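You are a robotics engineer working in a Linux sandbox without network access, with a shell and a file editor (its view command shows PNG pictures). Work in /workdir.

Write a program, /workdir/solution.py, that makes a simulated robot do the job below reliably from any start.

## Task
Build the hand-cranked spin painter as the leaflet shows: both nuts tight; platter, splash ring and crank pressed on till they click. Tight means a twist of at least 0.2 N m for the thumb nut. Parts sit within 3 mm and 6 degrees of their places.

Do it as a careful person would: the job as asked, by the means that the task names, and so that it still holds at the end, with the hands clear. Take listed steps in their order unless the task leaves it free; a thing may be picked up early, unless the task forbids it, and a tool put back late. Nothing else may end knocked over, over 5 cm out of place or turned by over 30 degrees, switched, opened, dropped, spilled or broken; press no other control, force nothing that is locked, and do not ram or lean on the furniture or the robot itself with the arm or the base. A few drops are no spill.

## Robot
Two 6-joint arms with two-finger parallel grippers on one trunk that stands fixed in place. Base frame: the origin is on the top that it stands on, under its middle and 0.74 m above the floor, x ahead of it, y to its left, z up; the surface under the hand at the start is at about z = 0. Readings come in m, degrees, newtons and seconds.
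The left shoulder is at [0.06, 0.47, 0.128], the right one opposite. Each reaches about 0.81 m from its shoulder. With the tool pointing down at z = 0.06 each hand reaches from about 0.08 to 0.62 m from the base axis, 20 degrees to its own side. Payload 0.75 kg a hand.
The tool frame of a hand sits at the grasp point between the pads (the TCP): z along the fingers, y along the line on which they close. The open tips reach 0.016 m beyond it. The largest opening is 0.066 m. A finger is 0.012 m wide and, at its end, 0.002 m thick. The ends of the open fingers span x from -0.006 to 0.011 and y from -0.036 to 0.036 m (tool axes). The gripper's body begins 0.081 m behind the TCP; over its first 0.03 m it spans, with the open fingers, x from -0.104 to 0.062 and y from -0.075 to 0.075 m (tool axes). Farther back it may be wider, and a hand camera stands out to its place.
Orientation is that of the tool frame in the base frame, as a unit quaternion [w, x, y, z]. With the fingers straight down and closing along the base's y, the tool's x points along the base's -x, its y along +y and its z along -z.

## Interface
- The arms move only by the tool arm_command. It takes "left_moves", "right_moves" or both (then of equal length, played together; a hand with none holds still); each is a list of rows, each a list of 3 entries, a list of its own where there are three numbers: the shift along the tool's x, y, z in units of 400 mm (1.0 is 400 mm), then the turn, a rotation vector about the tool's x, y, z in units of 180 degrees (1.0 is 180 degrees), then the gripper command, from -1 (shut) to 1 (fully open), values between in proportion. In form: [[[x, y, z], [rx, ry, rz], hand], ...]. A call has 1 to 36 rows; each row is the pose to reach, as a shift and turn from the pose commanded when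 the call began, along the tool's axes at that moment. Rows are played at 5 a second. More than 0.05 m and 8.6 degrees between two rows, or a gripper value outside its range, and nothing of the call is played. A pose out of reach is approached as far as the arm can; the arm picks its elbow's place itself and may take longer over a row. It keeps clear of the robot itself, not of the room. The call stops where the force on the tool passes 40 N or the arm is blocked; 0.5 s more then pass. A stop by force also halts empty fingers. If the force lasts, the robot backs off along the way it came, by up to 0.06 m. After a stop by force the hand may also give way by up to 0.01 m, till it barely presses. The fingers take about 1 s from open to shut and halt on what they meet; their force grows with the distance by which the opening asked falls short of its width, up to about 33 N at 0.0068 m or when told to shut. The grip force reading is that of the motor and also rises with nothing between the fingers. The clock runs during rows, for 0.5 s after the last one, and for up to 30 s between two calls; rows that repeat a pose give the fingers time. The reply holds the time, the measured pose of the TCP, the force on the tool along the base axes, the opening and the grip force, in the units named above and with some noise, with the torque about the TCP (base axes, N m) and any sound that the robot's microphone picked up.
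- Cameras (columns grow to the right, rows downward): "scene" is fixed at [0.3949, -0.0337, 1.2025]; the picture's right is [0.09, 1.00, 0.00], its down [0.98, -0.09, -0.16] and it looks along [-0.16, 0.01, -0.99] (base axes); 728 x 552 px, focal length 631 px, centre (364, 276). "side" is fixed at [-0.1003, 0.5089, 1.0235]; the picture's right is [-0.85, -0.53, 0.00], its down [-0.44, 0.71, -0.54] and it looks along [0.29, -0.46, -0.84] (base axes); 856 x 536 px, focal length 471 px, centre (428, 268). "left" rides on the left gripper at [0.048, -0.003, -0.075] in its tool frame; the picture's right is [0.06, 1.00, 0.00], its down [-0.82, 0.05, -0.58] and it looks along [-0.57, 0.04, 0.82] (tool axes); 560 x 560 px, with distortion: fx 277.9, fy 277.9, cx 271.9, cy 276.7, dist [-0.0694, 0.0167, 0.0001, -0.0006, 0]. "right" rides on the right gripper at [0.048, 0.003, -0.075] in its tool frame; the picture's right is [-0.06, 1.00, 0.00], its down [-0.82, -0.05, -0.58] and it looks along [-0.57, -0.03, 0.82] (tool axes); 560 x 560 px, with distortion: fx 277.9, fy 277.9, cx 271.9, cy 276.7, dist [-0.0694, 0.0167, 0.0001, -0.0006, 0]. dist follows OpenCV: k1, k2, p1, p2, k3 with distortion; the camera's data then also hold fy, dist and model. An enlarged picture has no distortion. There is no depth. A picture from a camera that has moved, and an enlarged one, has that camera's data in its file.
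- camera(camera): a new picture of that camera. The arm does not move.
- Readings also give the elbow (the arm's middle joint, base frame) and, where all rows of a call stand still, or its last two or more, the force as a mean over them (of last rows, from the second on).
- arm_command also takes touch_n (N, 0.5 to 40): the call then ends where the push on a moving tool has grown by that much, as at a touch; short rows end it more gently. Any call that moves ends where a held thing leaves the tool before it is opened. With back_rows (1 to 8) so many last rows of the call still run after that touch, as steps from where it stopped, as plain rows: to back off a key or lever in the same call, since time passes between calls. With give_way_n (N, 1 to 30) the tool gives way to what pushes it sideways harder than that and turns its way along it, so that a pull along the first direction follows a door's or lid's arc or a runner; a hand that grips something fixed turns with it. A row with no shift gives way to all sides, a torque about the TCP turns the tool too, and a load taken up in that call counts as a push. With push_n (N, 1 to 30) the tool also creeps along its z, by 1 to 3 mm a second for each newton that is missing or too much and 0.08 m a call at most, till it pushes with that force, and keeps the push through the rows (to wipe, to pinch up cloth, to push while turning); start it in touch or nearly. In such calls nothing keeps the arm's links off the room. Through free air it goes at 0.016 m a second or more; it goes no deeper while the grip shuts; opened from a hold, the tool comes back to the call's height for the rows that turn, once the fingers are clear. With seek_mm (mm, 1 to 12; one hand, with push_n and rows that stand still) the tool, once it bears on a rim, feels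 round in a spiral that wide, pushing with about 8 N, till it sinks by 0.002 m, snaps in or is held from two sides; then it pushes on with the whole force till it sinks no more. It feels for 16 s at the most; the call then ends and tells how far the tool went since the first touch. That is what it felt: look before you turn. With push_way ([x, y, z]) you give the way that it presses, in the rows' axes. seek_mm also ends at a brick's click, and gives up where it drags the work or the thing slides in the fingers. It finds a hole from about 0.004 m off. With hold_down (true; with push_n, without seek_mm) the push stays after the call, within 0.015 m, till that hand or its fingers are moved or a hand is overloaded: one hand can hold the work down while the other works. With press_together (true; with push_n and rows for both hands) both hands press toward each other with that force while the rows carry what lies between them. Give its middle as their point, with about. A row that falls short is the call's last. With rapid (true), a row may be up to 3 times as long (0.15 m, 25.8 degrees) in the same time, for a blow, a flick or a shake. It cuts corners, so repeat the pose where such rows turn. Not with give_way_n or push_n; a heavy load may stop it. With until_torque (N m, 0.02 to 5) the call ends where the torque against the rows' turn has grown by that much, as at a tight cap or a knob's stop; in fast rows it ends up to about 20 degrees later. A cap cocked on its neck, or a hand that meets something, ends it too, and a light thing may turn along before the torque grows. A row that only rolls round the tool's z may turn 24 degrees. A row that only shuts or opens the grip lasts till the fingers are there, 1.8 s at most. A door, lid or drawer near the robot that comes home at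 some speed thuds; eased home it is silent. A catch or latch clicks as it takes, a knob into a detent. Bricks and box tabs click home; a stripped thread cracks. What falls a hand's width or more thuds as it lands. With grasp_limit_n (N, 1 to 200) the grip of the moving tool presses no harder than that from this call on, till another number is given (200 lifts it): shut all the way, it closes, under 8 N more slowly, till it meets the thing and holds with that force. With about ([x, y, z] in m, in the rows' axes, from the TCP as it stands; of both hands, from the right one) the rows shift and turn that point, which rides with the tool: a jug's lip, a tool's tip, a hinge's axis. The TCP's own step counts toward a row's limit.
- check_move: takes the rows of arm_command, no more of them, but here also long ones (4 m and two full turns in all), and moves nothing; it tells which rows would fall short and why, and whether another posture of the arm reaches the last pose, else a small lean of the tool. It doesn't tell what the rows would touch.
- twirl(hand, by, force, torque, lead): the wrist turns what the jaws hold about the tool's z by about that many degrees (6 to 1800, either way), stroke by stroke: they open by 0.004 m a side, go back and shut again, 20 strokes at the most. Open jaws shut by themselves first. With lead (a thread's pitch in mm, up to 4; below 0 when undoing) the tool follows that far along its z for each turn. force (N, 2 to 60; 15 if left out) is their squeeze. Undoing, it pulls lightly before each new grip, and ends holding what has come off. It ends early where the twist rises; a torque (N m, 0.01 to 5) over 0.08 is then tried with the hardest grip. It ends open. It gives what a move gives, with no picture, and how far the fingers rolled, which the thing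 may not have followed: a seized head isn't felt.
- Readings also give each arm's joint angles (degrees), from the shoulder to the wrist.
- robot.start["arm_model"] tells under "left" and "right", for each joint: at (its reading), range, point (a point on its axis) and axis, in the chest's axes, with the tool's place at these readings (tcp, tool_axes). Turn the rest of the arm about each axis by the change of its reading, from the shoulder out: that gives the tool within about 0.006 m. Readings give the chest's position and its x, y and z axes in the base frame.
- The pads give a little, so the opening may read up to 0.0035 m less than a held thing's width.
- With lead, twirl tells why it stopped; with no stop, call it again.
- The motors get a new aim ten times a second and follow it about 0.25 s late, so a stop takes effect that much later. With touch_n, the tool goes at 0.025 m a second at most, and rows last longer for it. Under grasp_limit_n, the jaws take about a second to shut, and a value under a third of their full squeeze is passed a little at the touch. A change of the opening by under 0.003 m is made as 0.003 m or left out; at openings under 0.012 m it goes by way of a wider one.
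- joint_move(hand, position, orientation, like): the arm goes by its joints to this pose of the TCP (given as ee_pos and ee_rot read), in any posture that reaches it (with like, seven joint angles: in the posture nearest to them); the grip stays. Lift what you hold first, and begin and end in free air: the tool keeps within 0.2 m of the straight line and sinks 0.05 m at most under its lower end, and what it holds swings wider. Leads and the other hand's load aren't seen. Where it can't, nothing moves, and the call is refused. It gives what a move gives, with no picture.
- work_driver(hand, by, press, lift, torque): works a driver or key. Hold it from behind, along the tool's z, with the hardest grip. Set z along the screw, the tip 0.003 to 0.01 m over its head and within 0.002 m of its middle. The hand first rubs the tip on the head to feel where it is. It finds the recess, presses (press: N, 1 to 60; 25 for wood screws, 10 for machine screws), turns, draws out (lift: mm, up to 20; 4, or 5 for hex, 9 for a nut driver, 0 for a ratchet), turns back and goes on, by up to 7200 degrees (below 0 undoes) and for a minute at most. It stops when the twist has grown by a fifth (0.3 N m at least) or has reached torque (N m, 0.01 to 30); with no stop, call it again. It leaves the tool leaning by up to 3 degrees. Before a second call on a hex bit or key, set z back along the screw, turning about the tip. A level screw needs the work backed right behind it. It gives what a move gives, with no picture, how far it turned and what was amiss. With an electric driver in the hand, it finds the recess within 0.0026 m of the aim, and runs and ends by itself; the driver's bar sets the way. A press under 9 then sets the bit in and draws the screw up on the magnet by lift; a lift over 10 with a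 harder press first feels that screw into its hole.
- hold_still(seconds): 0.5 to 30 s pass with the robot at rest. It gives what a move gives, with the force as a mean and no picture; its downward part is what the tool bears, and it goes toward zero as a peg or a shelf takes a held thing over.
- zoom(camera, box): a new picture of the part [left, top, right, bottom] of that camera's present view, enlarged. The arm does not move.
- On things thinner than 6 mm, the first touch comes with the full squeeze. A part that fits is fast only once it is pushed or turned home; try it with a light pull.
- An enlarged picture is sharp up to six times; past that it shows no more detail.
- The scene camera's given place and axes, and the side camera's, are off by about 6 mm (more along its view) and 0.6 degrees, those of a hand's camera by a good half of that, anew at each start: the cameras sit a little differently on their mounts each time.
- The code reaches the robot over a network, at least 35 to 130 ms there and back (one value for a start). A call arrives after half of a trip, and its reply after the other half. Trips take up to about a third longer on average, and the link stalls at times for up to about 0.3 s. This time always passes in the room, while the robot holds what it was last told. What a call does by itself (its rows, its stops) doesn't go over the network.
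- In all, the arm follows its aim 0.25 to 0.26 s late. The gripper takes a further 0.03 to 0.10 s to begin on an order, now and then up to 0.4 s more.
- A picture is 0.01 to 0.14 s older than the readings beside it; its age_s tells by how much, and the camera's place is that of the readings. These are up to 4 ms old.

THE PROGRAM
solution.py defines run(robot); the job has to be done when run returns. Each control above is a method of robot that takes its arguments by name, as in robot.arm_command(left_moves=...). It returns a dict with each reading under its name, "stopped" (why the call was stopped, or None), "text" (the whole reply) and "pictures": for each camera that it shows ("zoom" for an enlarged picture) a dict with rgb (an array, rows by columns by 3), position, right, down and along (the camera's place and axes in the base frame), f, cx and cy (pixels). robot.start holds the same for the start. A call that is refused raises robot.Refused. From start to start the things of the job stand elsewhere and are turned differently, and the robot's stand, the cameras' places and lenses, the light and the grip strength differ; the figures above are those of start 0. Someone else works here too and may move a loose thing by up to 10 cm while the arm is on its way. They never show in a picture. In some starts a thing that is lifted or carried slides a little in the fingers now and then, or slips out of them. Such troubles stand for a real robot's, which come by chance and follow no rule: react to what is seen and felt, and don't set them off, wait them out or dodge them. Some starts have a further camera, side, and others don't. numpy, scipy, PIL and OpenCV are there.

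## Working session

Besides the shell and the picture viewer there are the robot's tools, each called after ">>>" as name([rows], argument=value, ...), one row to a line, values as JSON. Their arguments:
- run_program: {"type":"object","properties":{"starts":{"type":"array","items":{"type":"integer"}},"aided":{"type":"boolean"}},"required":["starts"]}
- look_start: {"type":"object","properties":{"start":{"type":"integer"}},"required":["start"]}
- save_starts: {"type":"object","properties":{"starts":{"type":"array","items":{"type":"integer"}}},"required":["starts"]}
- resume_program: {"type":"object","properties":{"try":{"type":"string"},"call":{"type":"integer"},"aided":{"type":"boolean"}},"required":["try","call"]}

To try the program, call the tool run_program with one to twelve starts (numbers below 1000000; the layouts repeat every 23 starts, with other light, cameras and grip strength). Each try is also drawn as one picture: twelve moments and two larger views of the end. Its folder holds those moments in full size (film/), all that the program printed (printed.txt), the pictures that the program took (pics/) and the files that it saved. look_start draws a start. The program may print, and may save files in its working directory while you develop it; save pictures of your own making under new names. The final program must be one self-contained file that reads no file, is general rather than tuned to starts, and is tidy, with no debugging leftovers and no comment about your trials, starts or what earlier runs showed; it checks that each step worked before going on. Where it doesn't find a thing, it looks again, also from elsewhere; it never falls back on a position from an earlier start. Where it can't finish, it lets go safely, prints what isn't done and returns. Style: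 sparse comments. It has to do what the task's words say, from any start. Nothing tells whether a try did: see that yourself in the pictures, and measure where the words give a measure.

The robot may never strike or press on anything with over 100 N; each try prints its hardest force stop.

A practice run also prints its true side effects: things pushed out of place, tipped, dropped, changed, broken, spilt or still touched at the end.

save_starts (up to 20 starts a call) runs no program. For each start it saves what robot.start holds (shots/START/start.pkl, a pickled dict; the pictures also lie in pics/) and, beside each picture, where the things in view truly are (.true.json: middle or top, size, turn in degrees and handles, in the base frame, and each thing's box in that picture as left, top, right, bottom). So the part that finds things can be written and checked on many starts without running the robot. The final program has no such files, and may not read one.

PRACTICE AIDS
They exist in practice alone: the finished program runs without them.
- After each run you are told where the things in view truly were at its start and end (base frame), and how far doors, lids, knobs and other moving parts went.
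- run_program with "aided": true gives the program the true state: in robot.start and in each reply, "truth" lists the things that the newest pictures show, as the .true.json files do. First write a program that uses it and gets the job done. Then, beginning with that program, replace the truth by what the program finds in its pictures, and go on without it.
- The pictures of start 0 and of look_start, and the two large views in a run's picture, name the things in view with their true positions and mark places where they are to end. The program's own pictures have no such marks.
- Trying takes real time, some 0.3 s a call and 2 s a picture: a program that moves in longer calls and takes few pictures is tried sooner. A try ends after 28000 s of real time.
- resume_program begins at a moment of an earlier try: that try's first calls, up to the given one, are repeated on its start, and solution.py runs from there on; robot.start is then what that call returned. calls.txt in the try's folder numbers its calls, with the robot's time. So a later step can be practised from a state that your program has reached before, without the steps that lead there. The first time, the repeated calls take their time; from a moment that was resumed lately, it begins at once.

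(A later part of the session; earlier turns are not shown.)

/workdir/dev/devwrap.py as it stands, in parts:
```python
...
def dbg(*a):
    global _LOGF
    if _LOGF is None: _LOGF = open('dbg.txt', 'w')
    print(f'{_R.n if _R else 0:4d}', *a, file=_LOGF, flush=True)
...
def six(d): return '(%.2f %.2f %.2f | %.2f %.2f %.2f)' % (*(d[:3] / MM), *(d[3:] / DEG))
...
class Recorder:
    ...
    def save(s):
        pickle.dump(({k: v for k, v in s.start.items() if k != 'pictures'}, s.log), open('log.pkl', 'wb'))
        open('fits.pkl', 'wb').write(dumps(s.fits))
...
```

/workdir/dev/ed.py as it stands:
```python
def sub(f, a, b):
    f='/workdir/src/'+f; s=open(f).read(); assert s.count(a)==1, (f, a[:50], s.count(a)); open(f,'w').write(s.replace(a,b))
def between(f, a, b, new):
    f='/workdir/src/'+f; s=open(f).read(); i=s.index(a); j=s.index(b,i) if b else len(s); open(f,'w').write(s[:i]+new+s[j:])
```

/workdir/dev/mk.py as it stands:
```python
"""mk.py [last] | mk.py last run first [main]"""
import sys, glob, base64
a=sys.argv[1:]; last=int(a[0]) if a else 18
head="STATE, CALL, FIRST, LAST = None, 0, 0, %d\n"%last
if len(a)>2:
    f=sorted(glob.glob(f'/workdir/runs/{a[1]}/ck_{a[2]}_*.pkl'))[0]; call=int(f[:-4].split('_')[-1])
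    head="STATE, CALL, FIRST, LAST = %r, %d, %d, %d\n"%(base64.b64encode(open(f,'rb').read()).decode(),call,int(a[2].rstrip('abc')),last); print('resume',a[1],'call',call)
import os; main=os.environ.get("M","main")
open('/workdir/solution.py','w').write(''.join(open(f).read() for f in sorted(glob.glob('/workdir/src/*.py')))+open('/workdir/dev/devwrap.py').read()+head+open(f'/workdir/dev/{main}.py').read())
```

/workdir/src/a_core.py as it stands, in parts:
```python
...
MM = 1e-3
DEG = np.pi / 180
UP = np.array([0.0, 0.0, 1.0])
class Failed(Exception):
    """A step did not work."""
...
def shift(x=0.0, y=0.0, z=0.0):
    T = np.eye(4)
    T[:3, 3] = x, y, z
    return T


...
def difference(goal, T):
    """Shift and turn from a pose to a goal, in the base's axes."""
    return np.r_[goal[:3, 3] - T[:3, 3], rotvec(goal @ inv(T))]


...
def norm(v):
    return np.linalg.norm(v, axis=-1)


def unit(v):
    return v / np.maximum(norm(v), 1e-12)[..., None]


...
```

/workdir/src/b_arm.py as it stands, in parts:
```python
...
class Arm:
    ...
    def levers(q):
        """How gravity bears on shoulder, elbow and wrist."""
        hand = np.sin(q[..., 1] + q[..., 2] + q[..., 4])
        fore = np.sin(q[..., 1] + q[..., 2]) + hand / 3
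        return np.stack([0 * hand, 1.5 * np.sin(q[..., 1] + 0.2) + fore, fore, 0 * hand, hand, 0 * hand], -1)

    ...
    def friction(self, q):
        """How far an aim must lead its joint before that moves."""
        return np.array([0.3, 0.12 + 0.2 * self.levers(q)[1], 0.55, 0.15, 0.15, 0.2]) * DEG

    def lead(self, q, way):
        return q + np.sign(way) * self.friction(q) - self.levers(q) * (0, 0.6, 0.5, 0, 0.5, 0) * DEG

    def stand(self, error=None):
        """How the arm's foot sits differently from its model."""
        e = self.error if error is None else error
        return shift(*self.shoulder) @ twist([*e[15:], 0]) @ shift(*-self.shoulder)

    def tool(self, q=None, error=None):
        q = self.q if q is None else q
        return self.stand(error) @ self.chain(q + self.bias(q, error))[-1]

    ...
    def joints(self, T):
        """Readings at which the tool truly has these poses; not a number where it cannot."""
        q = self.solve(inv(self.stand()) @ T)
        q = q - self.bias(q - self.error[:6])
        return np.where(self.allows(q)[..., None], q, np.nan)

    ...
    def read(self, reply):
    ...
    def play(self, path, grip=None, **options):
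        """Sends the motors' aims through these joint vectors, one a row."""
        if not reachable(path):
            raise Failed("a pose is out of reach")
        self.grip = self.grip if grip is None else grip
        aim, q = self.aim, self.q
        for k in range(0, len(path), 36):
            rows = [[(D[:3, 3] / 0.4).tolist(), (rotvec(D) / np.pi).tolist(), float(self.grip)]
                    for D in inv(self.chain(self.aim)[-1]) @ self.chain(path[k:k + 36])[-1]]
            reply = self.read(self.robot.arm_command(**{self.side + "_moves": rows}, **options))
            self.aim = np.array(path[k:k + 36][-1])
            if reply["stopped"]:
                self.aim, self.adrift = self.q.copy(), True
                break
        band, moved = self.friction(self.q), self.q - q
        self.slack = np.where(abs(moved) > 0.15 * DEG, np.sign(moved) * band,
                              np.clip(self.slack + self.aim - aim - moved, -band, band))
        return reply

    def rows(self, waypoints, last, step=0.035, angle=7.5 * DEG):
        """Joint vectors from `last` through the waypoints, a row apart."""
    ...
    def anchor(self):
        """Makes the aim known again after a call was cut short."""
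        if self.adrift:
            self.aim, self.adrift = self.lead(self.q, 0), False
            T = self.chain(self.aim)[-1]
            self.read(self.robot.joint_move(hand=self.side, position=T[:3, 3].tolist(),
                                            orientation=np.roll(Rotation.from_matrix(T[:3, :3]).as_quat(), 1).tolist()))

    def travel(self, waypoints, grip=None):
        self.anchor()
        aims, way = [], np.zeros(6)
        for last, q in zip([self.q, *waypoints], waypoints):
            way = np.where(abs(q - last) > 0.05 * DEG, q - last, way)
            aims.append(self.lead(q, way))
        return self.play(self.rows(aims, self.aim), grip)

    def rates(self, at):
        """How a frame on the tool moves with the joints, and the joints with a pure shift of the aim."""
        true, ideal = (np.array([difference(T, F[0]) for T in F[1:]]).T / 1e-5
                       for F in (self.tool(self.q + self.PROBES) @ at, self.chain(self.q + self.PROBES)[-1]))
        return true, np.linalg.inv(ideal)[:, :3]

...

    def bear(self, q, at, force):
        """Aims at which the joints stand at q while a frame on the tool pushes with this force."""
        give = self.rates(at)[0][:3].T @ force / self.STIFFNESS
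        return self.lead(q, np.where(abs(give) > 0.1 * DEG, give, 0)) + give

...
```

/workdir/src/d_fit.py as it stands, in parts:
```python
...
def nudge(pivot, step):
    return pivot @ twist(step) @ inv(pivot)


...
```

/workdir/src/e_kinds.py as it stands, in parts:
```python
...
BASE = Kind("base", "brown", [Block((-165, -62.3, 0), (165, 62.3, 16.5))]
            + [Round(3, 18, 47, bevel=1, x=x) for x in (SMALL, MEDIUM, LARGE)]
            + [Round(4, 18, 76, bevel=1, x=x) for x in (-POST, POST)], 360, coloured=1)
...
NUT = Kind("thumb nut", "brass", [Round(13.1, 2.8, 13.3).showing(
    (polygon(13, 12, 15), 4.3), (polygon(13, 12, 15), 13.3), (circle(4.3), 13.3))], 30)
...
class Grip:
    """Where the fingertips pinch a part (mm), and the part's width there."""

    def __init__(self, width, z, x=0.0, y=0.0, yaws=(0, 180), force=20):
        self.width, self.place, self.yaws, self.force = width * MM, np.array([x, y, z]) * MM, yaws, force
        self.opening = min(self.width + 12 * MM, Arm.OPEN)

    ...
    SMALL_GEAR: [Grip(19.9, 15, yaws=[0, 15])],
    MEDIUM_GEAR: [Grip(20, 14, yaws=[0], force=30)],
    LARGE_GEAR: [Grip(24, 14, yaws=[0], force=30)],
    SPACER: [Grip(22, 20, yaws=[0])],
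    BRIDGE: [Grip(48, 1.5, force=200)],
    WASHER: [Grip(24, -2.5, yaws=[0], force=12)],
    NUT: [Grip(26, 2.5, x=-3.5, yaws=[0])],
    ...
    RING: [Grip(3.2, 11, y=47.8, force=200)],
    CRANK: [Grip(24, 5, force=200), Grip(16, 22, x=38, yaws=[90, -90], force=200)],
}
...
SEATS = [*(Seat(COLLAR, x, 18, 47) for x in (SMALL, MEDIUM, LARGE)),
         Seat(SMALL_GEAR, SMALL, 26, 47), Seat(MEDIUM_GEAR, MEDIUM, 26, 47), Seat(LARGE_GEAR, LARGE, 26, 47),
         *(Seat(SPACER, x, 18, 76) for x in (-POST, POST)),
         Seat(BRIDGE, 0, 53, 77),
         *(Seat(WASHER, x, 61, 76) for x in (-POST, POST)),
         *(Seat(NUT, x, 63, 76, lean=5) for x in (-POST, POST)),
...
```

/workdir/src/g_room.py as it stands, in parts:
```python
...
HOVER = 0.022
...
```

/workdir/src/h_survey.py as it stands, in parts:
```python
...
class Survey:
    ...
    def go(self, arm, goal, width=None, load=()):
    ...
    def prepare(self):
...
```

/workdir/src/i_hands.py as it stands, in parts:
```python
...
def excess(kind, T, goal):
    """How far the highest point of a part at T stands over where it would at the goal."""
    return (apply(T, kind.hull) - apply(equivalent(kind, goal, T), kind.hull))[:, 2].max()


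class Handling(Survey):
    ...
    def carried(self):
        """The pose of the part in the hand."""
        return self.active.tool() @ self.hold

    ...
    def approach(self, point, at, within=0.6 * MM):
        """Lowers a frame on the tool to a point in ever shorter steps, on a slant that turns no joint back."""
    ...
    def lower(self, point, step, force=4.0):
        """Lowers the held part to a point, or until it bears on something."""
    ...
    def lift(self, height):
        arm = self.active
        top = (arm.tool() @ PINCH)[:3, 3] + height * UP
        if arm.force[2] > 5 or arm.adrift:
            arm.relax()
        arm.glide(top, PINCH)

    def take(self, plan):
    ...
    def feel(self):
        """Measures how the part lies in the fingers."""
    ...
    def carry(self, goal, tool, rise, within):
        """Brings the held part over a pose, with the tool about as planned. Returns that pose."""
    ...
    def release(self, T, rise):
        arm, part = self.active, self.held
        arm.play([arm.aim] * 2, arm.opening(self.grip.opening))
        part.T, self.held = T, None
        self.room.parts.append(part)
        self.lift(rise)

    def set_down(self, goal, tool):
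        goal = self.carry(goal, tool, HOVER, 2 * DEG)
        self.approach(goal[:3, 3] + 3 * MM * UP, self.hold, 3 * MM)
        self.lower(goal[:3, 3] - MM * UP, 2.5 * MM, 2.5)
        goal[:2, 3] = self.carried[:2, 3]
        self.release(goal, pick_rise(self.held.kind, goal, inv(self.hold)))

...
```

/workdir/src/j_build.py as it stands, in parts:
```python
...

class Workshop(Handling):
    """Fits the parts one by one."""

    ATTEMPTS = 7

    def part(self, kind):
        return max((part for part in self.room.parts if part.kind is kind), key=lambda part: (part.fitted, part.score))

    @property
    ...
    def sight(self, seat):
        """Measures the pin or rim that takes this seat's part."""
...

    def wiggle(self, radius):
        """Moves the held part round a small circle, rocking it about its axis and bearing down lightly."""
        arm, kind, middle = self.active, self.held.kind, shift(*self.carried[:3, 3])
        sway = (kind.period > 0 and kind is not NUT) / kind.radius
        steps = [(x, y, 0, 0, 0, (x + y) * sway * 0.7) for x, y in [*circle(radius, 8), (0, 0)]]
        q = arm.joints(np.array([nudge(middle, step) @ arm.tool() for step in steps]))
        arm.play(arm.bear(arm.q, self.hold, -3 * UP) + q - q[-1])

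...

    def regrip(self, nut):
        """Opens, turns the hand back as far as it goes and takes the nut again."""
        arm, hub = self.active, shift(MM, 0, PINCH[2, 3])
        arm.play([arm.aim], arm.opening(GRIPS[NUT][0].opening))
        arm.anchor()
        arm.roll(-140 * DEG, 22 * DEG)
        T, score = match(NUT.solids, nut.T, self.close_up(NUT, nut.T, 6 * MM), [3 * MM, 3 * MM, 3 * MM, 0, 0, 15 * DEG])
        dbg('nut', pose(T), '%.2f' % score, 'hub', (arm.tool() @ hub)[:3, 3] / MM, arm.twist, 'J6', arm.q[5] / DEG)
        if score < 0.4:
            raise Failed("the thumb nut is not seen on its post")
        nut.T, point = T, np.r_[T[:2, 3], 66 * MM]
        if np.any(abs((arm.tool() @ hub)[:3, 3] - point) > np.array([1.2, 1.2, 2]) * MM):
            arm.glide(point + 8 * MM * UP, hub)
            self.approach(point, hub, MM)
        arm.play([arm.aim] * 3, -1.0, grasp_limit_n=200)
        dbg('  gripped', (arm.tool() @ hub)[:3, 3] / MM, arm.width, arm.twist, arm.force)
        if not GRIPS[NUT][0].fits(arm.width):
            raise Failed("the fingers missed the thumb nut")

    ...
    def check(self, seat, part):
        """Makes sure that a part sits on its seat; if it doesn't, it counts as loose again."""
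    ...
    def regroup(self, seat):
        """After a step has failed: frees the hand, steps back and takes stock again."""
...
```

```bash
cd /workdir/dev; python - <<'EOF'
from ed import *
sub('b_arm.py','np.array([0.3, 0.12 + 0.2 * self.levers(q)[1], 0.55, 0.15, 0.15, 0.2])','np.array([0.3, 0.33 + 0.21 * self.levers(q)[1], 0.55, 0.07, 0.1, 0.2])')
sub('b_arm.py','(0, 0.6, 0.5, 0, 0.5, 0) * DEG','(0, 0.68, 0.73, 0, 0, 0) * DEG')
sub('b_arm.py','''        self.slack = np.where(abs(moved) > 0.15 * DEG, np.sign(moved) * band,
                              np.clip(self.slack + self.aim - aim - moved, -band, band))
''','''        expected = np.where(abs(moved) > 0.15 * DEG, np.sign(moved) * band,
                            np.clip(self.slack + self.aim - aim - moved, -band, band))
        self.slack = (expected + self.strain()) / 2
''')
sub('b_arm.py','''    def stand(self''','''    def strain(self):
        """How far each aim leads its joint now, within the joint's friction."""
        return np.clip(self.aim - self.lead(self.q, 0), -self.friction(self.q), self.friction(self.q))

    def stand(self''')
sub('b_arm.py','''        return self.play(self.rows(aims, self.aim), grip)
''','''        reply = self.play(self.rows(aims, self.aim), grip)
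        self.slack = self.strain()
        return reply
''')
sub('b_arm.py','''.as_quat(), 1).tolist()))
''','''.as_quat(), 1).tolist()))
            self.slack = self.strain()
''')
between('j_build.py','    def wiggle(self','    def regrip(','''    def wiggle(self, size):
        """Works the held part to and fro in several directions, bearing down lightly."""
        arm, kind, middle = self.active, self.held.kind, shift(*self.carried[:3, 3])
        outward = unit((middle[:3, 3] - arm.shoulder) * (1, 1, 0))
        sway = 2.5 * MM / kind.radius * (kind.period > 0 and kind is not NUT)
        strokes = [np.r_[4 * MM * np.cos(a) * outward + 6 * MM * np.sin(a) * np.cross(UP, outward), 0, 0, sway * s]
                   for a, s in zip(np.array([0, 90, 45, 135]) * DEG, (0, 0, 1, -1))]
        steps = [size * k * stroke for stroke in strokes for k in (1, 1, -1, -1, 1, 1, -1, -1)] + [np.zeros(6)]
        steps = [s + (0, 0, HOP * MM * (i % 2 == 0 and i < 32), 0, 0, 0) for i, s in enumerate(steps)]
        q = arm.joints(np.array([nudge(middle, step) @ arm.tool() for step in steps]))
        arm.play(arm.lead(arm.q, 0) + arm.give(self.hold, -PUSH * UP) + q - q[-1])

    def sink(self, goal, height):
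        """Slides the held part down to a height over its seat, wiggling it where it catches."""
        for size in (0, 0.8, 1.0, 1.3, 1.0, 1.5):
            if size:
                self.wiggle(size)
                dbg('wiggled', size, six(difference(self.carried, goal)), self.active.force)
            self.lower(np.r_[self.carried[:2, 3], goal[2, 3] + height], 4 * MM)
            self.feel()
            dbg('sunk', '%.1f' % (height / MM), six(difference(self.carried, goal)), '%.1f' % (excess(self.held.kind, self.carried, goal) / MM - height / MM), self.active.force)
            if excess(self.held.kind, self.carried, goal) < height + 2.8 * MM:
                return size
        raise Failed(f"the {self.held.kind.name} does not go down")

    def enter(self, seat, goal, tool):
        """Sets the held part on its pin, trying elsewhere where it meets the rim. Returns the pose to go on to."""
        kind, misses = seat.kind, []
        entry = max(seat.depth - 4.5 * MM, MM)
        for _ in range(8):
            aim = goal[:3, 3] + likeliest(misses)
            self.approach(aim + (seat.depth + 2 * MM) * UP, self.hold, 0.8 * MM)
            self.lower(aim + entry * UP, 2.2 * MM, 3.0)
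            self.feel()
            dbg('peck', (aim - goal[:3, 3])[:2] / MM, six(difference(self.carried, goal)), '%.1f' % ((excess(kind, self.carried, goal) - seat.depth) / MM), self.active.force)
            if excess(kind, self.carried, goal) < max(seat.depth - 2.4 * MM, 3 * MM):
                return goal
            misses.append(self.carried[:3, 3] - goal[:3, 3])
            self.lift(11 * MM)
            if norm(difference(goal, self.carried)[3:]) > 2 * self.leeway(kind):
                goal = self.carry(goal, tool, seat.depth + HOVER, self.leeway(kind))
        raise Failed(f"the {kind.name} does not go on")

    @staticmethod
    def leeway(kind):
        return (0.6 if kind.radius > 0.06 else 1.2) * DEG

''')
sub('j_build.py','''class Workshop(Handling):''','''HOP, PUSH = 0, 4


def likeliest(misses):
    """The best place to try for a hole, from where it was expected, after these places have failed."""
    spots = np.mgrid[-3:3.1:0.25, -3:3.1:0.25, 0:1].reshape(3, -1).T * MM
    belief = np.exp(-norm(spots) / (0.6 * MM))
    for miss in misses:
        belief *= 1.03 - np.exp(-(norm((spots - miss)[:, :2]) / (1.1 * MM)) ** 4)
    return spots[(np.exp(-(norm(spots[:, None] - spots) / MM) ** 2) @ belief).argmax()]


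class Workshop(Handling):''')
sub('b_arm.py','''    def bear(self, q, at, force):
        """Aims at which the joints stand at q while a frame on the tool pushes with this force."""
        give = self.rates(at)[0][:3].T @ force / self.STIFFNESS
''','''    def give(self, at, force):
        """How far the joints yield when a frame on the tool pushes with this force."""
        return self.rates(at)[0][:3].T @ force / self.STIFFNESS

    def bear(self, q, at, force):
        """Aims at which the joints stand at q while a frame on the tool pushes with this force."""
        give = self.give(at, force)
''')
sub('e_kinds.py','force=20):','force=200):')
s=open('/workdir/src/e_kinds.py').read().replace(', force=200)]',')]').replace(', force=30)',')').replace('force=200), Grip','force=200), Grip').replace('Grip(24, 5, force=200)','Grip(24, 5)').replace('Grip(24, -2.5, yaws=[0], force=12)','Grip(24, -2.5, yaws=[0])'); open('/workdir/src/e_kinds.py','w').write(s)
EOF
grep -n "Grip(" ../src/e_kinds.py
cat > x5.py <<'EOF'

def run(robot):
    global HOP, PUSH
    robot = Recorder(robot); t = time.time(); k = -1; rng = np.random.default_rng(5)
    try:
        ws = Workshop(robot); ws.prepare(); ws.part(BASE).fitted = True
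        for k in (6, 7, 8):
            seat = SEATS[k]; dbg('==== seat', k)
            for attempt in range(3):
                try:
                    plan = ws.plan(seat); arm = plan.arm; part = plan.part
                    if not plan.seat: ws.take(plan); ws.set_down(plan.goal, plan.place.tool); continue
                    ws.go(arm, plan.place.hover, plan.grip.opening); ws.sight(seat); ws.take(plan); break
                except Failed as e:
                    dbg('TROUBLE', e); ws.regroup(seat)
            rise = ws.room.rise(part, ws.goal(seat))
            goal = ws.enter(seat, ws.carry(ws.goal(seat), plan.place.tool, rise, ws.leeway(seat.kind)), plan.place.tool)
            ledge = 61 * MM - goal[2, 3]
            for n in range(9):
                HOP, PUSH = ((0, 4), (4, 5), (0, 6))[n % 3]
                try: size = ws.sink(goal, max(MM, ledge - 9 * MM))
                except Failed: size = 9
                dbg('RESULT', seat.kind.name, 'hop', HOP, 'push', PUSH, 'size', size, 'at', (ws.carried - goal)[:2, 3] / MM)
                if n < 8: ws.lift(goal[2, 3] + ledge + 7 * MM - ws.carried[2, 3])
            ws.sink(goal, MM); ws.release(goal, rise); ws.check(seat, part)
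    except Exception:
        dbg(traceback.format_exc()); print(k, traceback.format_exc()[-80:])
    finally:
        robot.save()
EOF
M=x5 python mk.py; python names.py
```

```text
84:    COLLAR: [Grip(20, 2.8, yaws=[0])],
85:    SMALL_GEAR: [Grip(19.9, 15, yaws=[0, 15])],
86:    MEDIUM_GEAR: [Grip(20, 14, yaws=[0])],
87:    LARGE_GEAR: [Grip(24, 14, yaws=[0])],
88:    SPACER: [Grip(22, 20, yaws=[0])],
89:    BRIDGE: [Grip(48, 1.5)],
90:    WASHER: [Grip(24, -2.5, yaws=[0])],
91:    NUT: [Grip(26, 2.5, x=-3.5, yaws=[0])],
92:    TUB: [Grip(31.4, 5.5, yaws=[0])],
93:    PLATTER: [Grip(33.4, 17.5, yaws=[0])],
94:    CANVAS: [Grip(49.8, 5, yaws=[0], force=12)],
95:    RING: [Grip(3.2, 11, y=47.8)],
96:    CRANK: [Grip(24, 5), Grip(16, 22, x=38, yaws=[90, -90])],
undefined set()
attrs {'insert'}
unused {'persistent_id', 'inverted', 'persist', 'run', 'checkpoint', 'persistent_load', 'loads'}
```

>>> run_program(starts=[0,6])

```text
start 0: the program ran to its end; ended at 524 s after 469 calls; force stops 0; side effects: none; picture: runs/034_start0/film.png
truly, at the start (base frame, m): spinner base middle [0.251, 0.03, 0.038], turned -91.0 degrees; axle collar middle [0.311, -0.302, 0.004], turned -151.0 degrees; axle collar middle [0.07, -0.038, 0.004], turned 64.0 degrees; axle collar middle [0.166, -0.306, 0.004], turned 166.0 degrees; large gear middle [0.402, -0.424, 0.026], turned -46.0 degrees; medium gear middle [0.0, -0.155, 0.013], turned 2.0 degrees; small gear middle [0.18, -0.247, 0.03], turned 178.0 degrees; bridge plate middle [0.36, 0.02, 0.02], turned -90.0 degrees; long spacer middle [0.109, -0.153, 0.018], turned 59.0 degrees; washer middle [0.425, -0.066, 0.014], turned -85.0 degrees; long spacer middle [0.285, -0.439, 0.018], turned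 59.0 degrees; washer middle [0.43, -0.118, 0.014], turned -85.0 degrees; splash tub middle [0.283, 0.274, 0.028], turned -90.0 degrees; small blank canvas middle [0.057, 0.279, 0.009], turned -160.0 degrees; thumb nut middle [0.426, -0.181, 0.007], turned 162.0 degrees; thumb nut middle [0.438, 0.118, 0.007], turned 62.0 degrees
truly, at the end (base frame, m): spinner base middle [0.245, 0.032, 0.038], turned -91.0 degrees; axle collar middle [0.311, -0.302, 0.004], turned -151.0 degrees; axle collar middle [0.07, -0.038, 0.004], turned 64.0 degrees; axle collar middle [0.166, -0.306, 0.004], turned 166.0 degrees; large gear middle [0.402, -0.424, 0.026], turned -46.0 degrees; medium gear middle [0.0, -0.155, 0.013], turned 2.0 degrees; small gear middle [0.18, -0.247, 0.03], turned 178.0 degrees; bridge plate middle [0.245, 0.032, 0.062], turned -91.0 degrees; long spacer middle [0.247, 0.177, 0.036], turned 78.0 degrees; washer middle [0.425, -0.066, 0.014], turned -85.0 degrees; long spacer middle [0.242, -0.113, 0.036], turned 105.0 degrees; washer middle [0.43, -0.118, 0.014], turned -85.0 degrees; splash tub middle [0.283, 0.274, 0.028], turned -90.0 degrees; small blank canvas middle [0.057, 0.279, 0.009], turned -160.0 degrees; thumb nut middle [0.426, -0.181, 0.007], turned 162.0 degrees; thumb nut middle [0.438, 0.118, 0.007], turned 62.0 degrees

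start 6: the program ran to its end; ended at 352 s after 277 calls; force stops 0; side effects: spin spacer0 is still touched; picture: runs/034_start6/film.png
truly, at the start (base frame, m): spinner base middle [0.282, 0.009, 0.038], turned -92.0 degrees; axle collar middle [0.039, -0.33, 0.004], turned 96.0 degrees; axle collar middle [0.273, -0.247, 0.004], turned 27.0 degrees; axle collar middle [0.521, -0.466, 0.004], turned -157.0 degrees; large gear middle [0.587, -0.304, 0.026], turned 134.0 degrees; medium gear middle [0.404, -0.393, 0.013], turned 0.0 degrees; small gear middle [0.178, -0.202, 0.03], turned -93.0 degrees; bridge plate middle [0.418, 0.033, 0.02], turned -90.0 degrees; long spacer middle [0.318, -0.224, 0.018], turned -164.0 degrees; washer middle [0.488, -0.113, 0.014], turned -79.0 degrees; long spacer middle [0.309, -0.298, 0.018], turned -129.0 degrees; washer middle [0.498, -0.164, 0.014], turned -79.0 degrees; splash tub middle [0.212, 0.284, 0.028], turned -107.0 degrees; small blank canvas middle [0.343, 0.493, 0.009], turned -29.0 degrees; thumb nut middle [0.106, 0.05, 0.007], turned -9.0 degrees; thumb nut middle [0.5, 0.121, 0.007], turned 31.0 degrees
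truly, at the end (base frame, m): spinner base middle [0.274, 0.018, 0.038], turned -88.0 degrees; axle collar middle [0.039, -0.33, 0.004], turned 96.0 degrees; axle collar middle [0.273, -0.247, 0.004], turned 27.0 degrees; axle collar middle [0.521, -0.466, 0.004], turned -157.0 degrees; large gear middle [0.587, -0.304, 0.026], turned 134.0 degrees; medium gear middle [0.404, -0.393, 0.013], turned 0.0 degrees; small gear middle [0.178, -0.202, 0.03], turned -93.0 degrees; bridge plate middle [0.418, 0.033, 0.02], turned -90.0 degrees; long spacer middle [0.268, 0.162, 0.051], turned -36.0 degrees; washer middle [0.488, -0.113, 0.014], turned -79.0 degrees; long spacer middle [0.309, -0.298, 0.018], turned -129.0 degrees; washer middle [0.498, -0.164, 0.014], turned -79.0 degrees; splash tub middle [0.212, 0.284, 0.028], turned -107.0 degrees; small blank canvas middle [0.343, 0.493, 0.009], turned -29.0 degrees; thumb nut middle [0.106, 0.05, 0.007], turned -9.0 degrees; thumb nut middle [0.5, 0.121, 0.007], turned 31.0 degrees
6  in the fingers")
<run_path>.Failed: the long spacer is not seen in the fingers
```

```bash
cd /workdir/dev; for s in 0 6; do grep -h 'RESULT\|peck\|====\|arm_command\]\|TROUBLE\|Error\|Failed\|grasp\|check ' /workdir/runs/034_start$s/dbg.txt | grep -v ' fit '| cut -c1-230; done
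```

```text
  84 ==== seat 6
  96 grasp width 0.02 0.022 33.2
 120 peck [0. 0.] (-0.36 1.68 53.56 | 0.66 0.02 -0.21) -4.3 [-0.2 -1.5  2.2]
 127 RESULT long spacer hop 0 push 4 size 0 at [-0.09  1.34]
 134 RESULT long spacer hop 4 push 5 size 0 at [0.45 1.64]
 141 RESULT long spacer hop 0 push 6 size 0 at [0.28 2.4 ]
 148 RESULT long spacer hop 0 push 4 size 0 at [-0.41  4.07]
 154 RESULT long spacer hop 4 push 5 size 0 at [-0.1   4.58]
 161 RESULT long spacer hop 0 push 6 size 0 at [-1.18  5.69]
 167 RESULT long spacer hop 0 push 4 size 0 at [-1.41  5.79]
 176 RESULT long spacer hop 4 push 5 size 0.8 at [-2.54  6.9 ]
 188 RESULT long spacer hop 0 push 6 size 0.8 at [-4.26 10.01]
 204 check long spacer (-0.51 0.89 -2.00 | 0.00 0.00 0.00) 0.58 excess -2.0
 204 ==== seat 7
 217 grasp width 0.0209 0.022 33.2
 229 peck [0. 0.] (-0.21 -0.12 57.89 | 1.01 -0.70 -0.06) 0.1 [ 0.1  1.1 12.3]
 240 peck [0.75 0.25] (0.25 -0.22 58.10 | 1.47 -1.06 -0.13) 0.4 [1.1 1.9 6.4]
 254 peck [0.   1.25] (-0.63 0.96 58.66 | 1.84 -1.20 -0.07) 1.1 [0.8 4.1 4.8]
 261 peck [1.25 0.5 ] (1.38 -0.31 58.87 | 1.98 -1.30 -0.09) 1.3 [1.2 2.7 7.5]
 271 peck [-1. -1.] (-0.72 -1.16 53.66 | 2.83 -1.86 -0.17) -3.7 [1.6 2.2 2.2]
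 284 RESULT long spacer hop 0 push 4 size 1.0 at [-0.49 -0.82]
 304 RESULT long spacer hop 4 push 5 size 1.5 at [-3.88 -7.55]
 313 RESULT long spacer hop 0 push 6 size 0.8 at [-4.94 -8.79]
 322 RESULT long spacer hop 0 push 4 size 0.8 at [-4.78 -9.59]
 331 RESULT long spacer hop 4 push 5 size 0.8 at [ -6.17 -11.08]
 343 RESULT long spacer hop 0 push 6 size 1.0 at [ -6.48 -12.33]
 352 RESULT long spacer hop 0 push 4 size 0.8 at [ -6.24 -12.44]
 359 RESULT long spacer hop 4 push 5 size 0 at [ -6.11 -12.19]
 372 RESULT long spacer hop 0 push 6 size 0.8 at [ -6.32 -12.76]
 386 check long spacer (0.33 -0.69 0.01 | 0.00 0.00 0.00) 0.83 excess 0.0
 386 ==== seat 8
 399 grasp width 0.0476 0.048 33.1
 410 peck [0. 0.] (-0.24 1.36 18.64 | -0.19 0.75 -0.04) -4.5 [ 2.1 -4.3 -1. ]
 416 RESULT bridge plate hop 0 push 4 size 0 at [0.06 1.42]
 422 RESULT bridge plate hop 4 push 5 size 0 at [0.17 1.68]
 428 RESULT bridge plate hop 0 push 6 size 0 at [-0.2   2.39]
 434 RESULT bridge plate hop 0 push 4 size 0 at [-0.19  2.73]
 441 RESULT bridge plate hop 4 push 5 size 0 at [-0.28  2.61]
 447 RESULT bridge plate hop 0 push 6 size 0 at [-0.24  2.36]
 453 RESULT bridge plate hop 0 push 4 size 0 at [-0.07  3.11]
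 459 RESULT bridge plate hop 4 push 5 size 0 at [-0.59  4.06]
 464 RESULT bridge plate hop 0 push 6 size 0 at [-0.31  4.27]
 469 check bridge plate (-0.07 0.33 -0.39 | -0.20 0.14 -0.06) 0.88 excess 0.2
 121 ==== seat 6
 130 grasp width 0.0199 0.022 32.7
 155 grasp width 0.0203 0.022 32.5
 178 peck [0. 0.] (0.30 -0.30 53.85 | -1.09 -1.20 0.51) -3.8 [-0.2 -1.1  3.1]
 185 RESULT long spacer hop 0 push 4 size 0 at [ 0.74 -0.27]
 204 RESULT long spacer hop 4 push 5 size 9 at [-3.33  3.29]
 217 RESULT long spacer hop 0 push 6 size 1.0 at [-5.47  4.3 ]
 226 RESULT long spacer hop 0 push 4 size 0.8 at [-6.1   4.56]
 233 RESULT long spacer hop 4 push 5 size 0 at [-7.17  4.35]
 240 RESULT long spacer hop 0 push 6 size 0 at [-6.98  4.37]
 246 RESULT long spacer hop 0 push 4 size 0 at [-7.65  4.14]
 258 RESULT long spacer hop 4 push 5 size 1.0 at [-10.19   4.95]
 265 RESULT long spacer hop 0 push 6 size 0 at [-9.69  4.67]
    raise Failed(f"the {kind.name} is not seen in the fingers")
<run_path>.Failed: the long spacer is not seen in the fingers
```

```bash
cd /workdir; ls; wc -l src/*; ls dev | head -100
```

```text
dev
pics
runs
shots
solution.py
src
start0
v
  152 src/a_core.py
  161 src/a_solids.py
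  237 src/b_arm.py
   97 src/c_calib.py
   94 src/d_fit.py
  120 src/e_kinds.py
  140 src/f_find.py
  219 src/g_room.py
  165 src/h_survey.py
  164 src/i_hands.py
  284 src/j_build.py
 1833 total
an.py
ba.py
base0.py
c1.py
calrun.py
col.pkl
d1.py
d2.py
d3.py
devwrap.py
dims.py
e1.py
e10.py
e11.py
e12.py
e2.py
e3.py
e4.py
e5.py
e6.py
e7.py
e8.py
e9.py
ed.py
f1.py
f2.py
fitk.py
g1.py
g2.py
g3.pkl
g3.py
g4.py
h1.py
h2.py
kin0.py
l1.py
l2.py
l3.py
lg.py
lib.py
m1.py
m2.py
main.py
mk.py
mont.py
names.py
q1.py
q2.py
q3.py
q4.py
q5.py
q6.py
r1.py
r2.py
r3.py
s.sh
stiff.py
t1.py
t2.py
t3.py
t4.py
t5.py
t6.py
tq.py
tune.py
u1.py
u2.py
u3.py
vf.py
w1.py
w2.py
w3.py
x1.py
x2.py
x3.py
x4.py
x5.py
```

```bash
cd /workdir; cat src/j_build.py
```

```text
# ---------------------------------------------------------------- building

HOP, PUSH = 0, 4


def likeliest(misses):
    """The best place to try for a hole, from where it was expected, after these places have failed."""
    spots = np.mgrid[-3:3.1:0.25, -3:3.1:0.25, 0:1].reshape(3, -1).T * MM
    belief = np.exp(-norm(spots) / (0.6 * MM))
    for miss in misses:
        belief *= 1.03 - np.exp(-(norm((spots - miss)[:, :2]) / (1.1 * MM)) ** 4)
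    return spots[(np.exp(-(norm(spots[:, None] - spots) / MM) ** 2) @ belief).argmax()]


class Workshop(Handling):
    """Fits the parts one by one."""

    ATTEMPTS = 7

    def part(self, kind):
        return max((part for part in self.room.parts if part.kind is kind), key=lambda part: (part.fitted, part.score))

    @property
    def work(self):
        return [part for part in self.room.parts if part.fitted]

    def work_solids(self):
        return placed([solid for part in self.work for solid in part.solids], inv(self.part(BASE).T))

    def move_work(self, T):
        """Notes that the base, with all that is on it, stands at this pose."""
        D = T @ inv(self.part(BASE).T)
        for part in self.work:
            part.T = D @ part.T

    def goal(self, seat):
        base, host = self.part(BASE), self.part(seat.host)
        T = base.T @ seat.at
        T[:2, 3] = (host.T @ seat.at if seat.host in (BASE, BRIDGE) else host.T)[:2, 3]
        if seat.kind is CANVAS:
            T[:3, :3] = host.T[:3, :3]
        if seat.kind in MESHES:
            other = self.part(MESHES[seat.kind])
            phase = wrap(yaw_of(other.T) - yaw_of(base.T), other.kind.period) / other.kind.period
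            T = T @ turn(2, np.pi + (0.5 - phase) * seat.kind.period)
        return T

    def find_work(self):
        """Looks for the base far and wide, with the fixed camera."""
        base, solids = self.part(BASE), self.work_solids()
        uv = self.fixed["scene"].project(base.T[:3, 3])
        low = np.clip(uv - 160, 0, self.fixed["scene"].size - 320)
        picture = self.fixed_view("scene", (*low, *(low + 320)))
        starts = [search(solids, base.T @ turn(2, yaw), picture, shift(*base.T[:3, 3]), np.array([0.12, 0.12, 0, 0, 0, 0]))[0]
                  for yaw in np.arange(-40, 41, 5) * DEG]
        fits = [match(solids, T, picture, [8 * MM, 8 * MM, 0, 0, 0, 4 * DEG]) for T in [base.T, *starts]]
        T, score = max(fits, key=lambda fit: fit[1] - 0.05 * (fit is not fits[0]))
        dbg('find_work', six(difference(T, base.T)), '%.2f %.2f' % (score, fits[0][1]))
        if score > 0.4:
            self.move_work(T)

    def track(self, seat):
        """Measures where the work stands now, for it slides easily."""
        picture, fits = self.hand_view(self.active), []
        for reach, swing in ((6 * MM, 1.5 * DEG), (25 * MM, 6 * DEG)):
            fits.append(match(self.work_solids(), self.part(BASE).T, picture, [reach, reach, 0, 0, 0, swing],
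                              shift(*self.goal(seat)[:3, 3]), self.room.solids(*self.work)))
            if fits[-1][1] > 0.55:
                break
        T, score = max(fits, key=lambda fit: fit[1])
        if score < 0.4:
            raise Failed("the base was not where it had been seen")
        self.move_work(T)

    def sight(self, seat):
        """Measures the pin or rim that takes this seat's part."""
        self.track(seat)
        if seat.kind is BRIDGE:
            return
        host, board = self.part(seat.host), seat.host in (BASE, BRIDGE)
        mouth = self.goal(seat)[:3, 3] + seat.depth * UP
        pegs = [solid for solid in host.kind.solids[board:] if norm((host.T @ solid.at)[:2, 3] - mouth[:2]) < 3 * MM]
        picture = self.hand_view(self.active, mouth, 20 * MM + host.kind.radius * (seat.host in (PLATTER, TUB)))
        swing = 0 if board else min(host.kind.period / 2, 45 * DEG if seat.kind is CANVAS else 4 * DEG)
        T, score = match(pegs, host.T, picture, [2.5 * MM, 2.5 * MM, 0, 0, 0, swing], others=self.room.solids(host))
        dbg('sight', six(difference(T, host.T)), '%.2f' % score)
        if score < 0.35:
            raise Failed(f"the place of the {seat.kind.name} is not seen")
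        if seat.host is BASE:
            self.move_work(T)
        else:
            host.T = T
        if seat.kind in MESHES:
            other = self.part(MESHES[seat.kind])
            other.T = match(other.kind.solids, other.T, self.close_up(other.kind, other.T, 5 * MM),
                            [MM, MM, 0, 0, 0, other.kind.period / 2], others=self.room.solids(other))[0]

    def wiggle(self, size):
        """Works the held part to and fro in several directions, bearing down lightly."""
        arm, kind, middle = self.active, self.held.kind, shift(*self.carried[:3, 3])
        outward = unit((middle[:3, 3] - arm.shoulder) * (1, 1, 0))
        sway = 2.5 * MM / kind.radius * (kind.period > 0 and kind is not NUT)
        strokes = [np.r_[4 * MM * np.cos(a) * outward + 6 * MM * np.sin(a) * np.cross(UP, outward), 0, 0, sway * s]
                   for a, s in zip(np.array([0, 90, 45, 135]) * DEG, (0, 0, 1, -1))]
        steps = [size * k * stroke for stroke in strokes for k in (1, 1, -1, -1, 1, 1, -1, -1)] + [np.zeros(6)]
        steps = [s + (0, 0, HOP * MM * (i % 2 == 0 and i < 32), 0, 0, 0) for i, s in enumerate(steps)]
        q = arm.joints(np.array([nudge(middle, step) @ arm.tool() for step in steps]))
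        arm.play(arm.lead(arm.q, 0) + arm.give(self.hold, -PUSH * UP) + q - q[-1])

    def sink(self, goal, height):
        """Slides the held part down to a height over its seat, wiggling it where it catches."""
        for size in (0, 0.8, 1.0, 1.3, 1.0, 1.5):
            if size:
                self.wiggle(size)
                dbg('wiggled', size, six(difference(self.carried, goal)), self.active.force)
            self.lower(np.r_[self.carried[:2, 3], goal[2, 3] + height], 4 * MM)
            self.feel()
            dbg('sunk', '%.1f' % (height / MM), six(difference(self.carried, goal)), '%.1f' % (excess(self.held.kind, self.carried, goal) / MM - height / MM), self.active.force)
            if excess(self.held.kind, self.carried, goal) < height + 2.8 * MM:
                return size
        raise Failed(f"the {self.held.kind.name} does not go down")

    def enter(self, seat, goal, tool):
        """Sets the held part on its pin, trying elsewhere where it meets the rim. Returns the pose to go on to."""
        kind, misses = seat.kind, []
        entry = max(seat.depth - 4.5 * MM, MM)
        for _ in range(8):
            aim = goal[:3, 3] + likeliest(misses)
            self.approach(aim + (seat.depth + 2 * MM) * UP, self.hold, 0.8 * MM)
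            self.lower(aim + entry * UP, 2.2 * MM, 3.0)
            self.feel()
            dbg('peck', (aim - goal[:3, 3])[:2] / MM, six(difference(self.carried, goal)), '%.1f' % ((excess(kind, self.carried, goal) - seat.depth) / MM), self.active.force)
            if excess(kind, self.carried, goal) < max(seat.depth - 2.4 * MM, 3 * MM):
                return goal
            misses.append(self.carried[:3, 3] - goal[:3, 3])
            self.lift(11 * MM)
            if norm(difference(goal, self.carried)[3:]) > 2 * self.leeway(kind):
                goal = self.carry(goal, tool, seat.depth + HOVER, self.leeway(kind))
        raise Failed(f"the {kind.name} does not go on")

    @staticmethod
    def leeway(kind):
        return (0.6 if kind.radius > 0.06 else 1.2) * DEG

    def regrip(self, nut):
        """Opens, turns the hand back as far as it goes and takes the nut again."""
        arm, hub = self.active, shift(MM, 0, PINCH[2, 3])
        arm.play([arm.aim], arm.opening(GRIPS[NUT][0].opening))
        arm.anchor()
        arm.roll(-140 * DEG, 22 * DEG)
        T, score = match(NUT.solids, nut.T, self.close_up(NUT, nut.T, 6 * MM), [3 * MM, 3 * MM, 3 * MM, 0, 0, 15 * DEG])
        dbg('nut', pose(T), '%.2f' % score, 'hub', (arm.tool() @ hub)[:3, 3] / MM, arm.twist, 'J6', arm.q[5] / DEG)
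        if score < 0.4:
            raise Failed("the thumb nut is not seen on its post")
        nut.T, point = T, np.r_[T[:2, 3], 66 * MM]
        if np.any(abs((arm.tool() @ hub)[:3, 3] - point) > np.array([1.2, 1.2, 2]) * MM):
            arm.glide(point + 8 * MM * UP, hub)
            self.approach(point, hub, MM)
        arm.play([arm.aim] * 3, -1.0, grasp_limit_n=200)
        dbg('  gripped', (arm.tool() @ hub)[:3, 3] / MM, arm.width, arm.twist, arm.force)
        if not GRIPS[NUT][0].fits(arm.width):
            raise Failed("the fingers missed the thumb nut")

    def tighten(self):
        """Turns on, a little at a time, and returns the greatest twist that the nut bore."""
        arm, twists = self.active, [0.0]
        while len(twists) < 11 and np.mean(twists[-2:]) < 0.33 and arm.aim[5] < 160 * DEG:
            arm.roll(arm.aim[5] + 4 * DEG, 22 * DEG)
            twists.append(arm.twist)
        arm.roll(arm.q[5], 22 * DEG)
        dbg('tighten', np.array(twists), arm.width)
        return np.convolve(twists, (0.5, 0.5)).max()

    def screw(self, seat, nut):
        """Runs the nut down its post stroke by stroke, and tightens it."""
        arm, borne = self.active, []
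        for _ in range(16):
            self.regrip(nut)
            start = arm.q[5]
            stopped = not borne and arm.roll(155 * DEG, 12 * DEG, until_torque=0.12)["stopped"]
            dbg('stroke', (arm.q[5] - start) / DEG, arm.twist, arm.force, arm.width, stopped)
            nut.T = shift(z=-1.25 * MM * (arm.q[5] - start) / (2 * np.pi)) @ nut.T
            if stopped:
                borne = [0.0]
            elif borne:
                borne.append(self.tighten())
                if max(borne) > (0.33 if len(borne) < 4 else 0.27):
                    return
                if borne[-1] < 0.15:
                    borne = []
        raise Failed("the thumb nut does not get tight")

    def press(self, goal):
        """Pushes the held part down ever harder until it clicks."""
        arm, R = self.active, (goal @ inv(self.hold))[:3, :3]
        arm.sounds.clear()
        for force in (6, 10, 14, 18, 22, 26, 30, 34, 37):
            q = arm.joints(frame(R, self.carried[:3, 3] - R @ self.hold[:3, 3]))
            reply = arm.play(np.linspace(arm.aim, arm.bear(q, PINCH, -force * UP), 4)[1:])
            dbg('   press', force, six(difference(self.carried, goal)), arm.force)
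            if reply["stopped"] or arm.sounds:
                break
        arm.relax()
        dbg('   relieved', six(difference(self.carried, goal)), arm.force)
        return bool(arm.sounds)

    def check(self, seat, part):
        """Makes sure that a part sits on its seat; if it doesn't, it counts as loose again."""
        kind = part.kind
        self.track(seat)
        goal = equivalent(kind, self.goal(seat), part.T)
        tilt = 3 * DEG * (kind.radius > 0.035)
        T, score = match(kind.solids, goal, self.close_up(kind, goal, 10 * MM),
                         [MM, MM, 6 * MM, tilt, tilt, min(kind.period / 2, 15 * DEG)], others=self.room.solids(part))
        dbg('check', kind.name, six(difference(T, goal)), '%.2f' % score, 'excess %.1f' % (excess(kind, T, goal) / MM))
        part.T = flat(*T[:2, 3], goal[2, 3], yaw_of(T))
        part.fitted = True

    def plan(self, seat):
        """The next carry: straight to the seat, or by way of a free spot where that spares an awkward reach."""
        room, arms, goal = self.room, self.arms.values(), self.goal(seat)
        fitted = sum(part.kind is seat.kind for part in self.work)
        self.search({seat.kind: fitted + 1})
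        loose = [part for part in room.parts if part.kind is seat.kind and not part.fitted]
        loose = sorted(loose, key=lambda part: -part.score)[:KIT[seat.kind] - fitted]
        loose = [part for part in loose if part.score > SURE] or loose
        plans = [plan for part in loose if (plan := plan_carry(room, arms, part, part.T, goal, seat))]
        best = min(plans, key=lambda plan: plan.cost, default=None)
        bound = best.cost - (25 if seat.kind in (WASHER, BRIDGE) else 4) if best else 60
        if bound > 0:
            best = next(filter(None, (plan_relay(room, arms, part, goal, seat, bound) for part in loose)), best)
        if best is None:
            raise Failed(f"no hand can bring the {seat.kind.name}" if loose else f"the {seat.kind.name} is not found")
        dbg('plan', seat.kind.name, pose(best.part.T), 'direct' if best.seat else 'relay ' + pose(best.goal), best.arm.side, '%.1f %.1f %.1f' % (best.cost, best.pick.cost, best.place.cost), (best.arm.joints(best.pick.tool) / DEG).round(), (best.arm.joints(best.place.tool) / DEG).round())
        room.tried += [best.pick.tool, best.place.tool]
        return best

    def fit(self, seat):
        for _ in range(3):
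            if (plan := self.plan(seat)).seat:
                break
            self.take(plan)
            self.set_down(plan.goal, plan.place.tool)
        else:
            raise Failed(f"the {seat.kind.name} cannot be brought into reach")
        part = plan.part
        self.go(plan.arm, plan.place.hover, plan.grip.opening)
        self.sight(seat)
        self.take(plan)
        rise = self.room.rise(part, self.goal(seat))
        goal = self.carry(self.goal(seat), plan.place.tool, rise, (0.6 if part.kind.radius > 0.06 else 1.2) * DEG)
        self.insert(seat, goal)
        if part.kind in PRESSED and not self.press(goal):
            dbg('NO CLICK')
        if part.kind is NUT:
            part.T, self.held = flat(*self.carried[:3, 3], yaw_of(self.carried)), None
            self.room.parts.append(part)
            self.screw(seat, part)
            self.held = self.room.parts.pop()
        self.release(goal, rise)
        self.check(seat, part)

    def regroup(self, seat):
        """After a step has failed: frees the hand, steps back and takes stock again."""
        self.free_hand()
        self.park()
        self.find_work()
        for part in self.room.parts:
            part.score *= 1.0 if part.fitted else 0.85
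        self.take_stock(self.overview(), [*{later.kind for later in SEATS[SEATS.index(seat):]}, WASHER_REST])

    def persist(self, seat):
        self.room.tried = []
        for attempt in range(self.ATTEMPTS):
            try:
                if attempt:
                    self.regroup(seat)
                return self.fit(seat)
            except (Failed, self.robot.Refused) as trouble:
                dbg('TROUBLE', trouble)
                print(f"{seat.kind.name}: {trouble}")
        raise Failed(f"the {seat.kind.name} could not be fitted")
```

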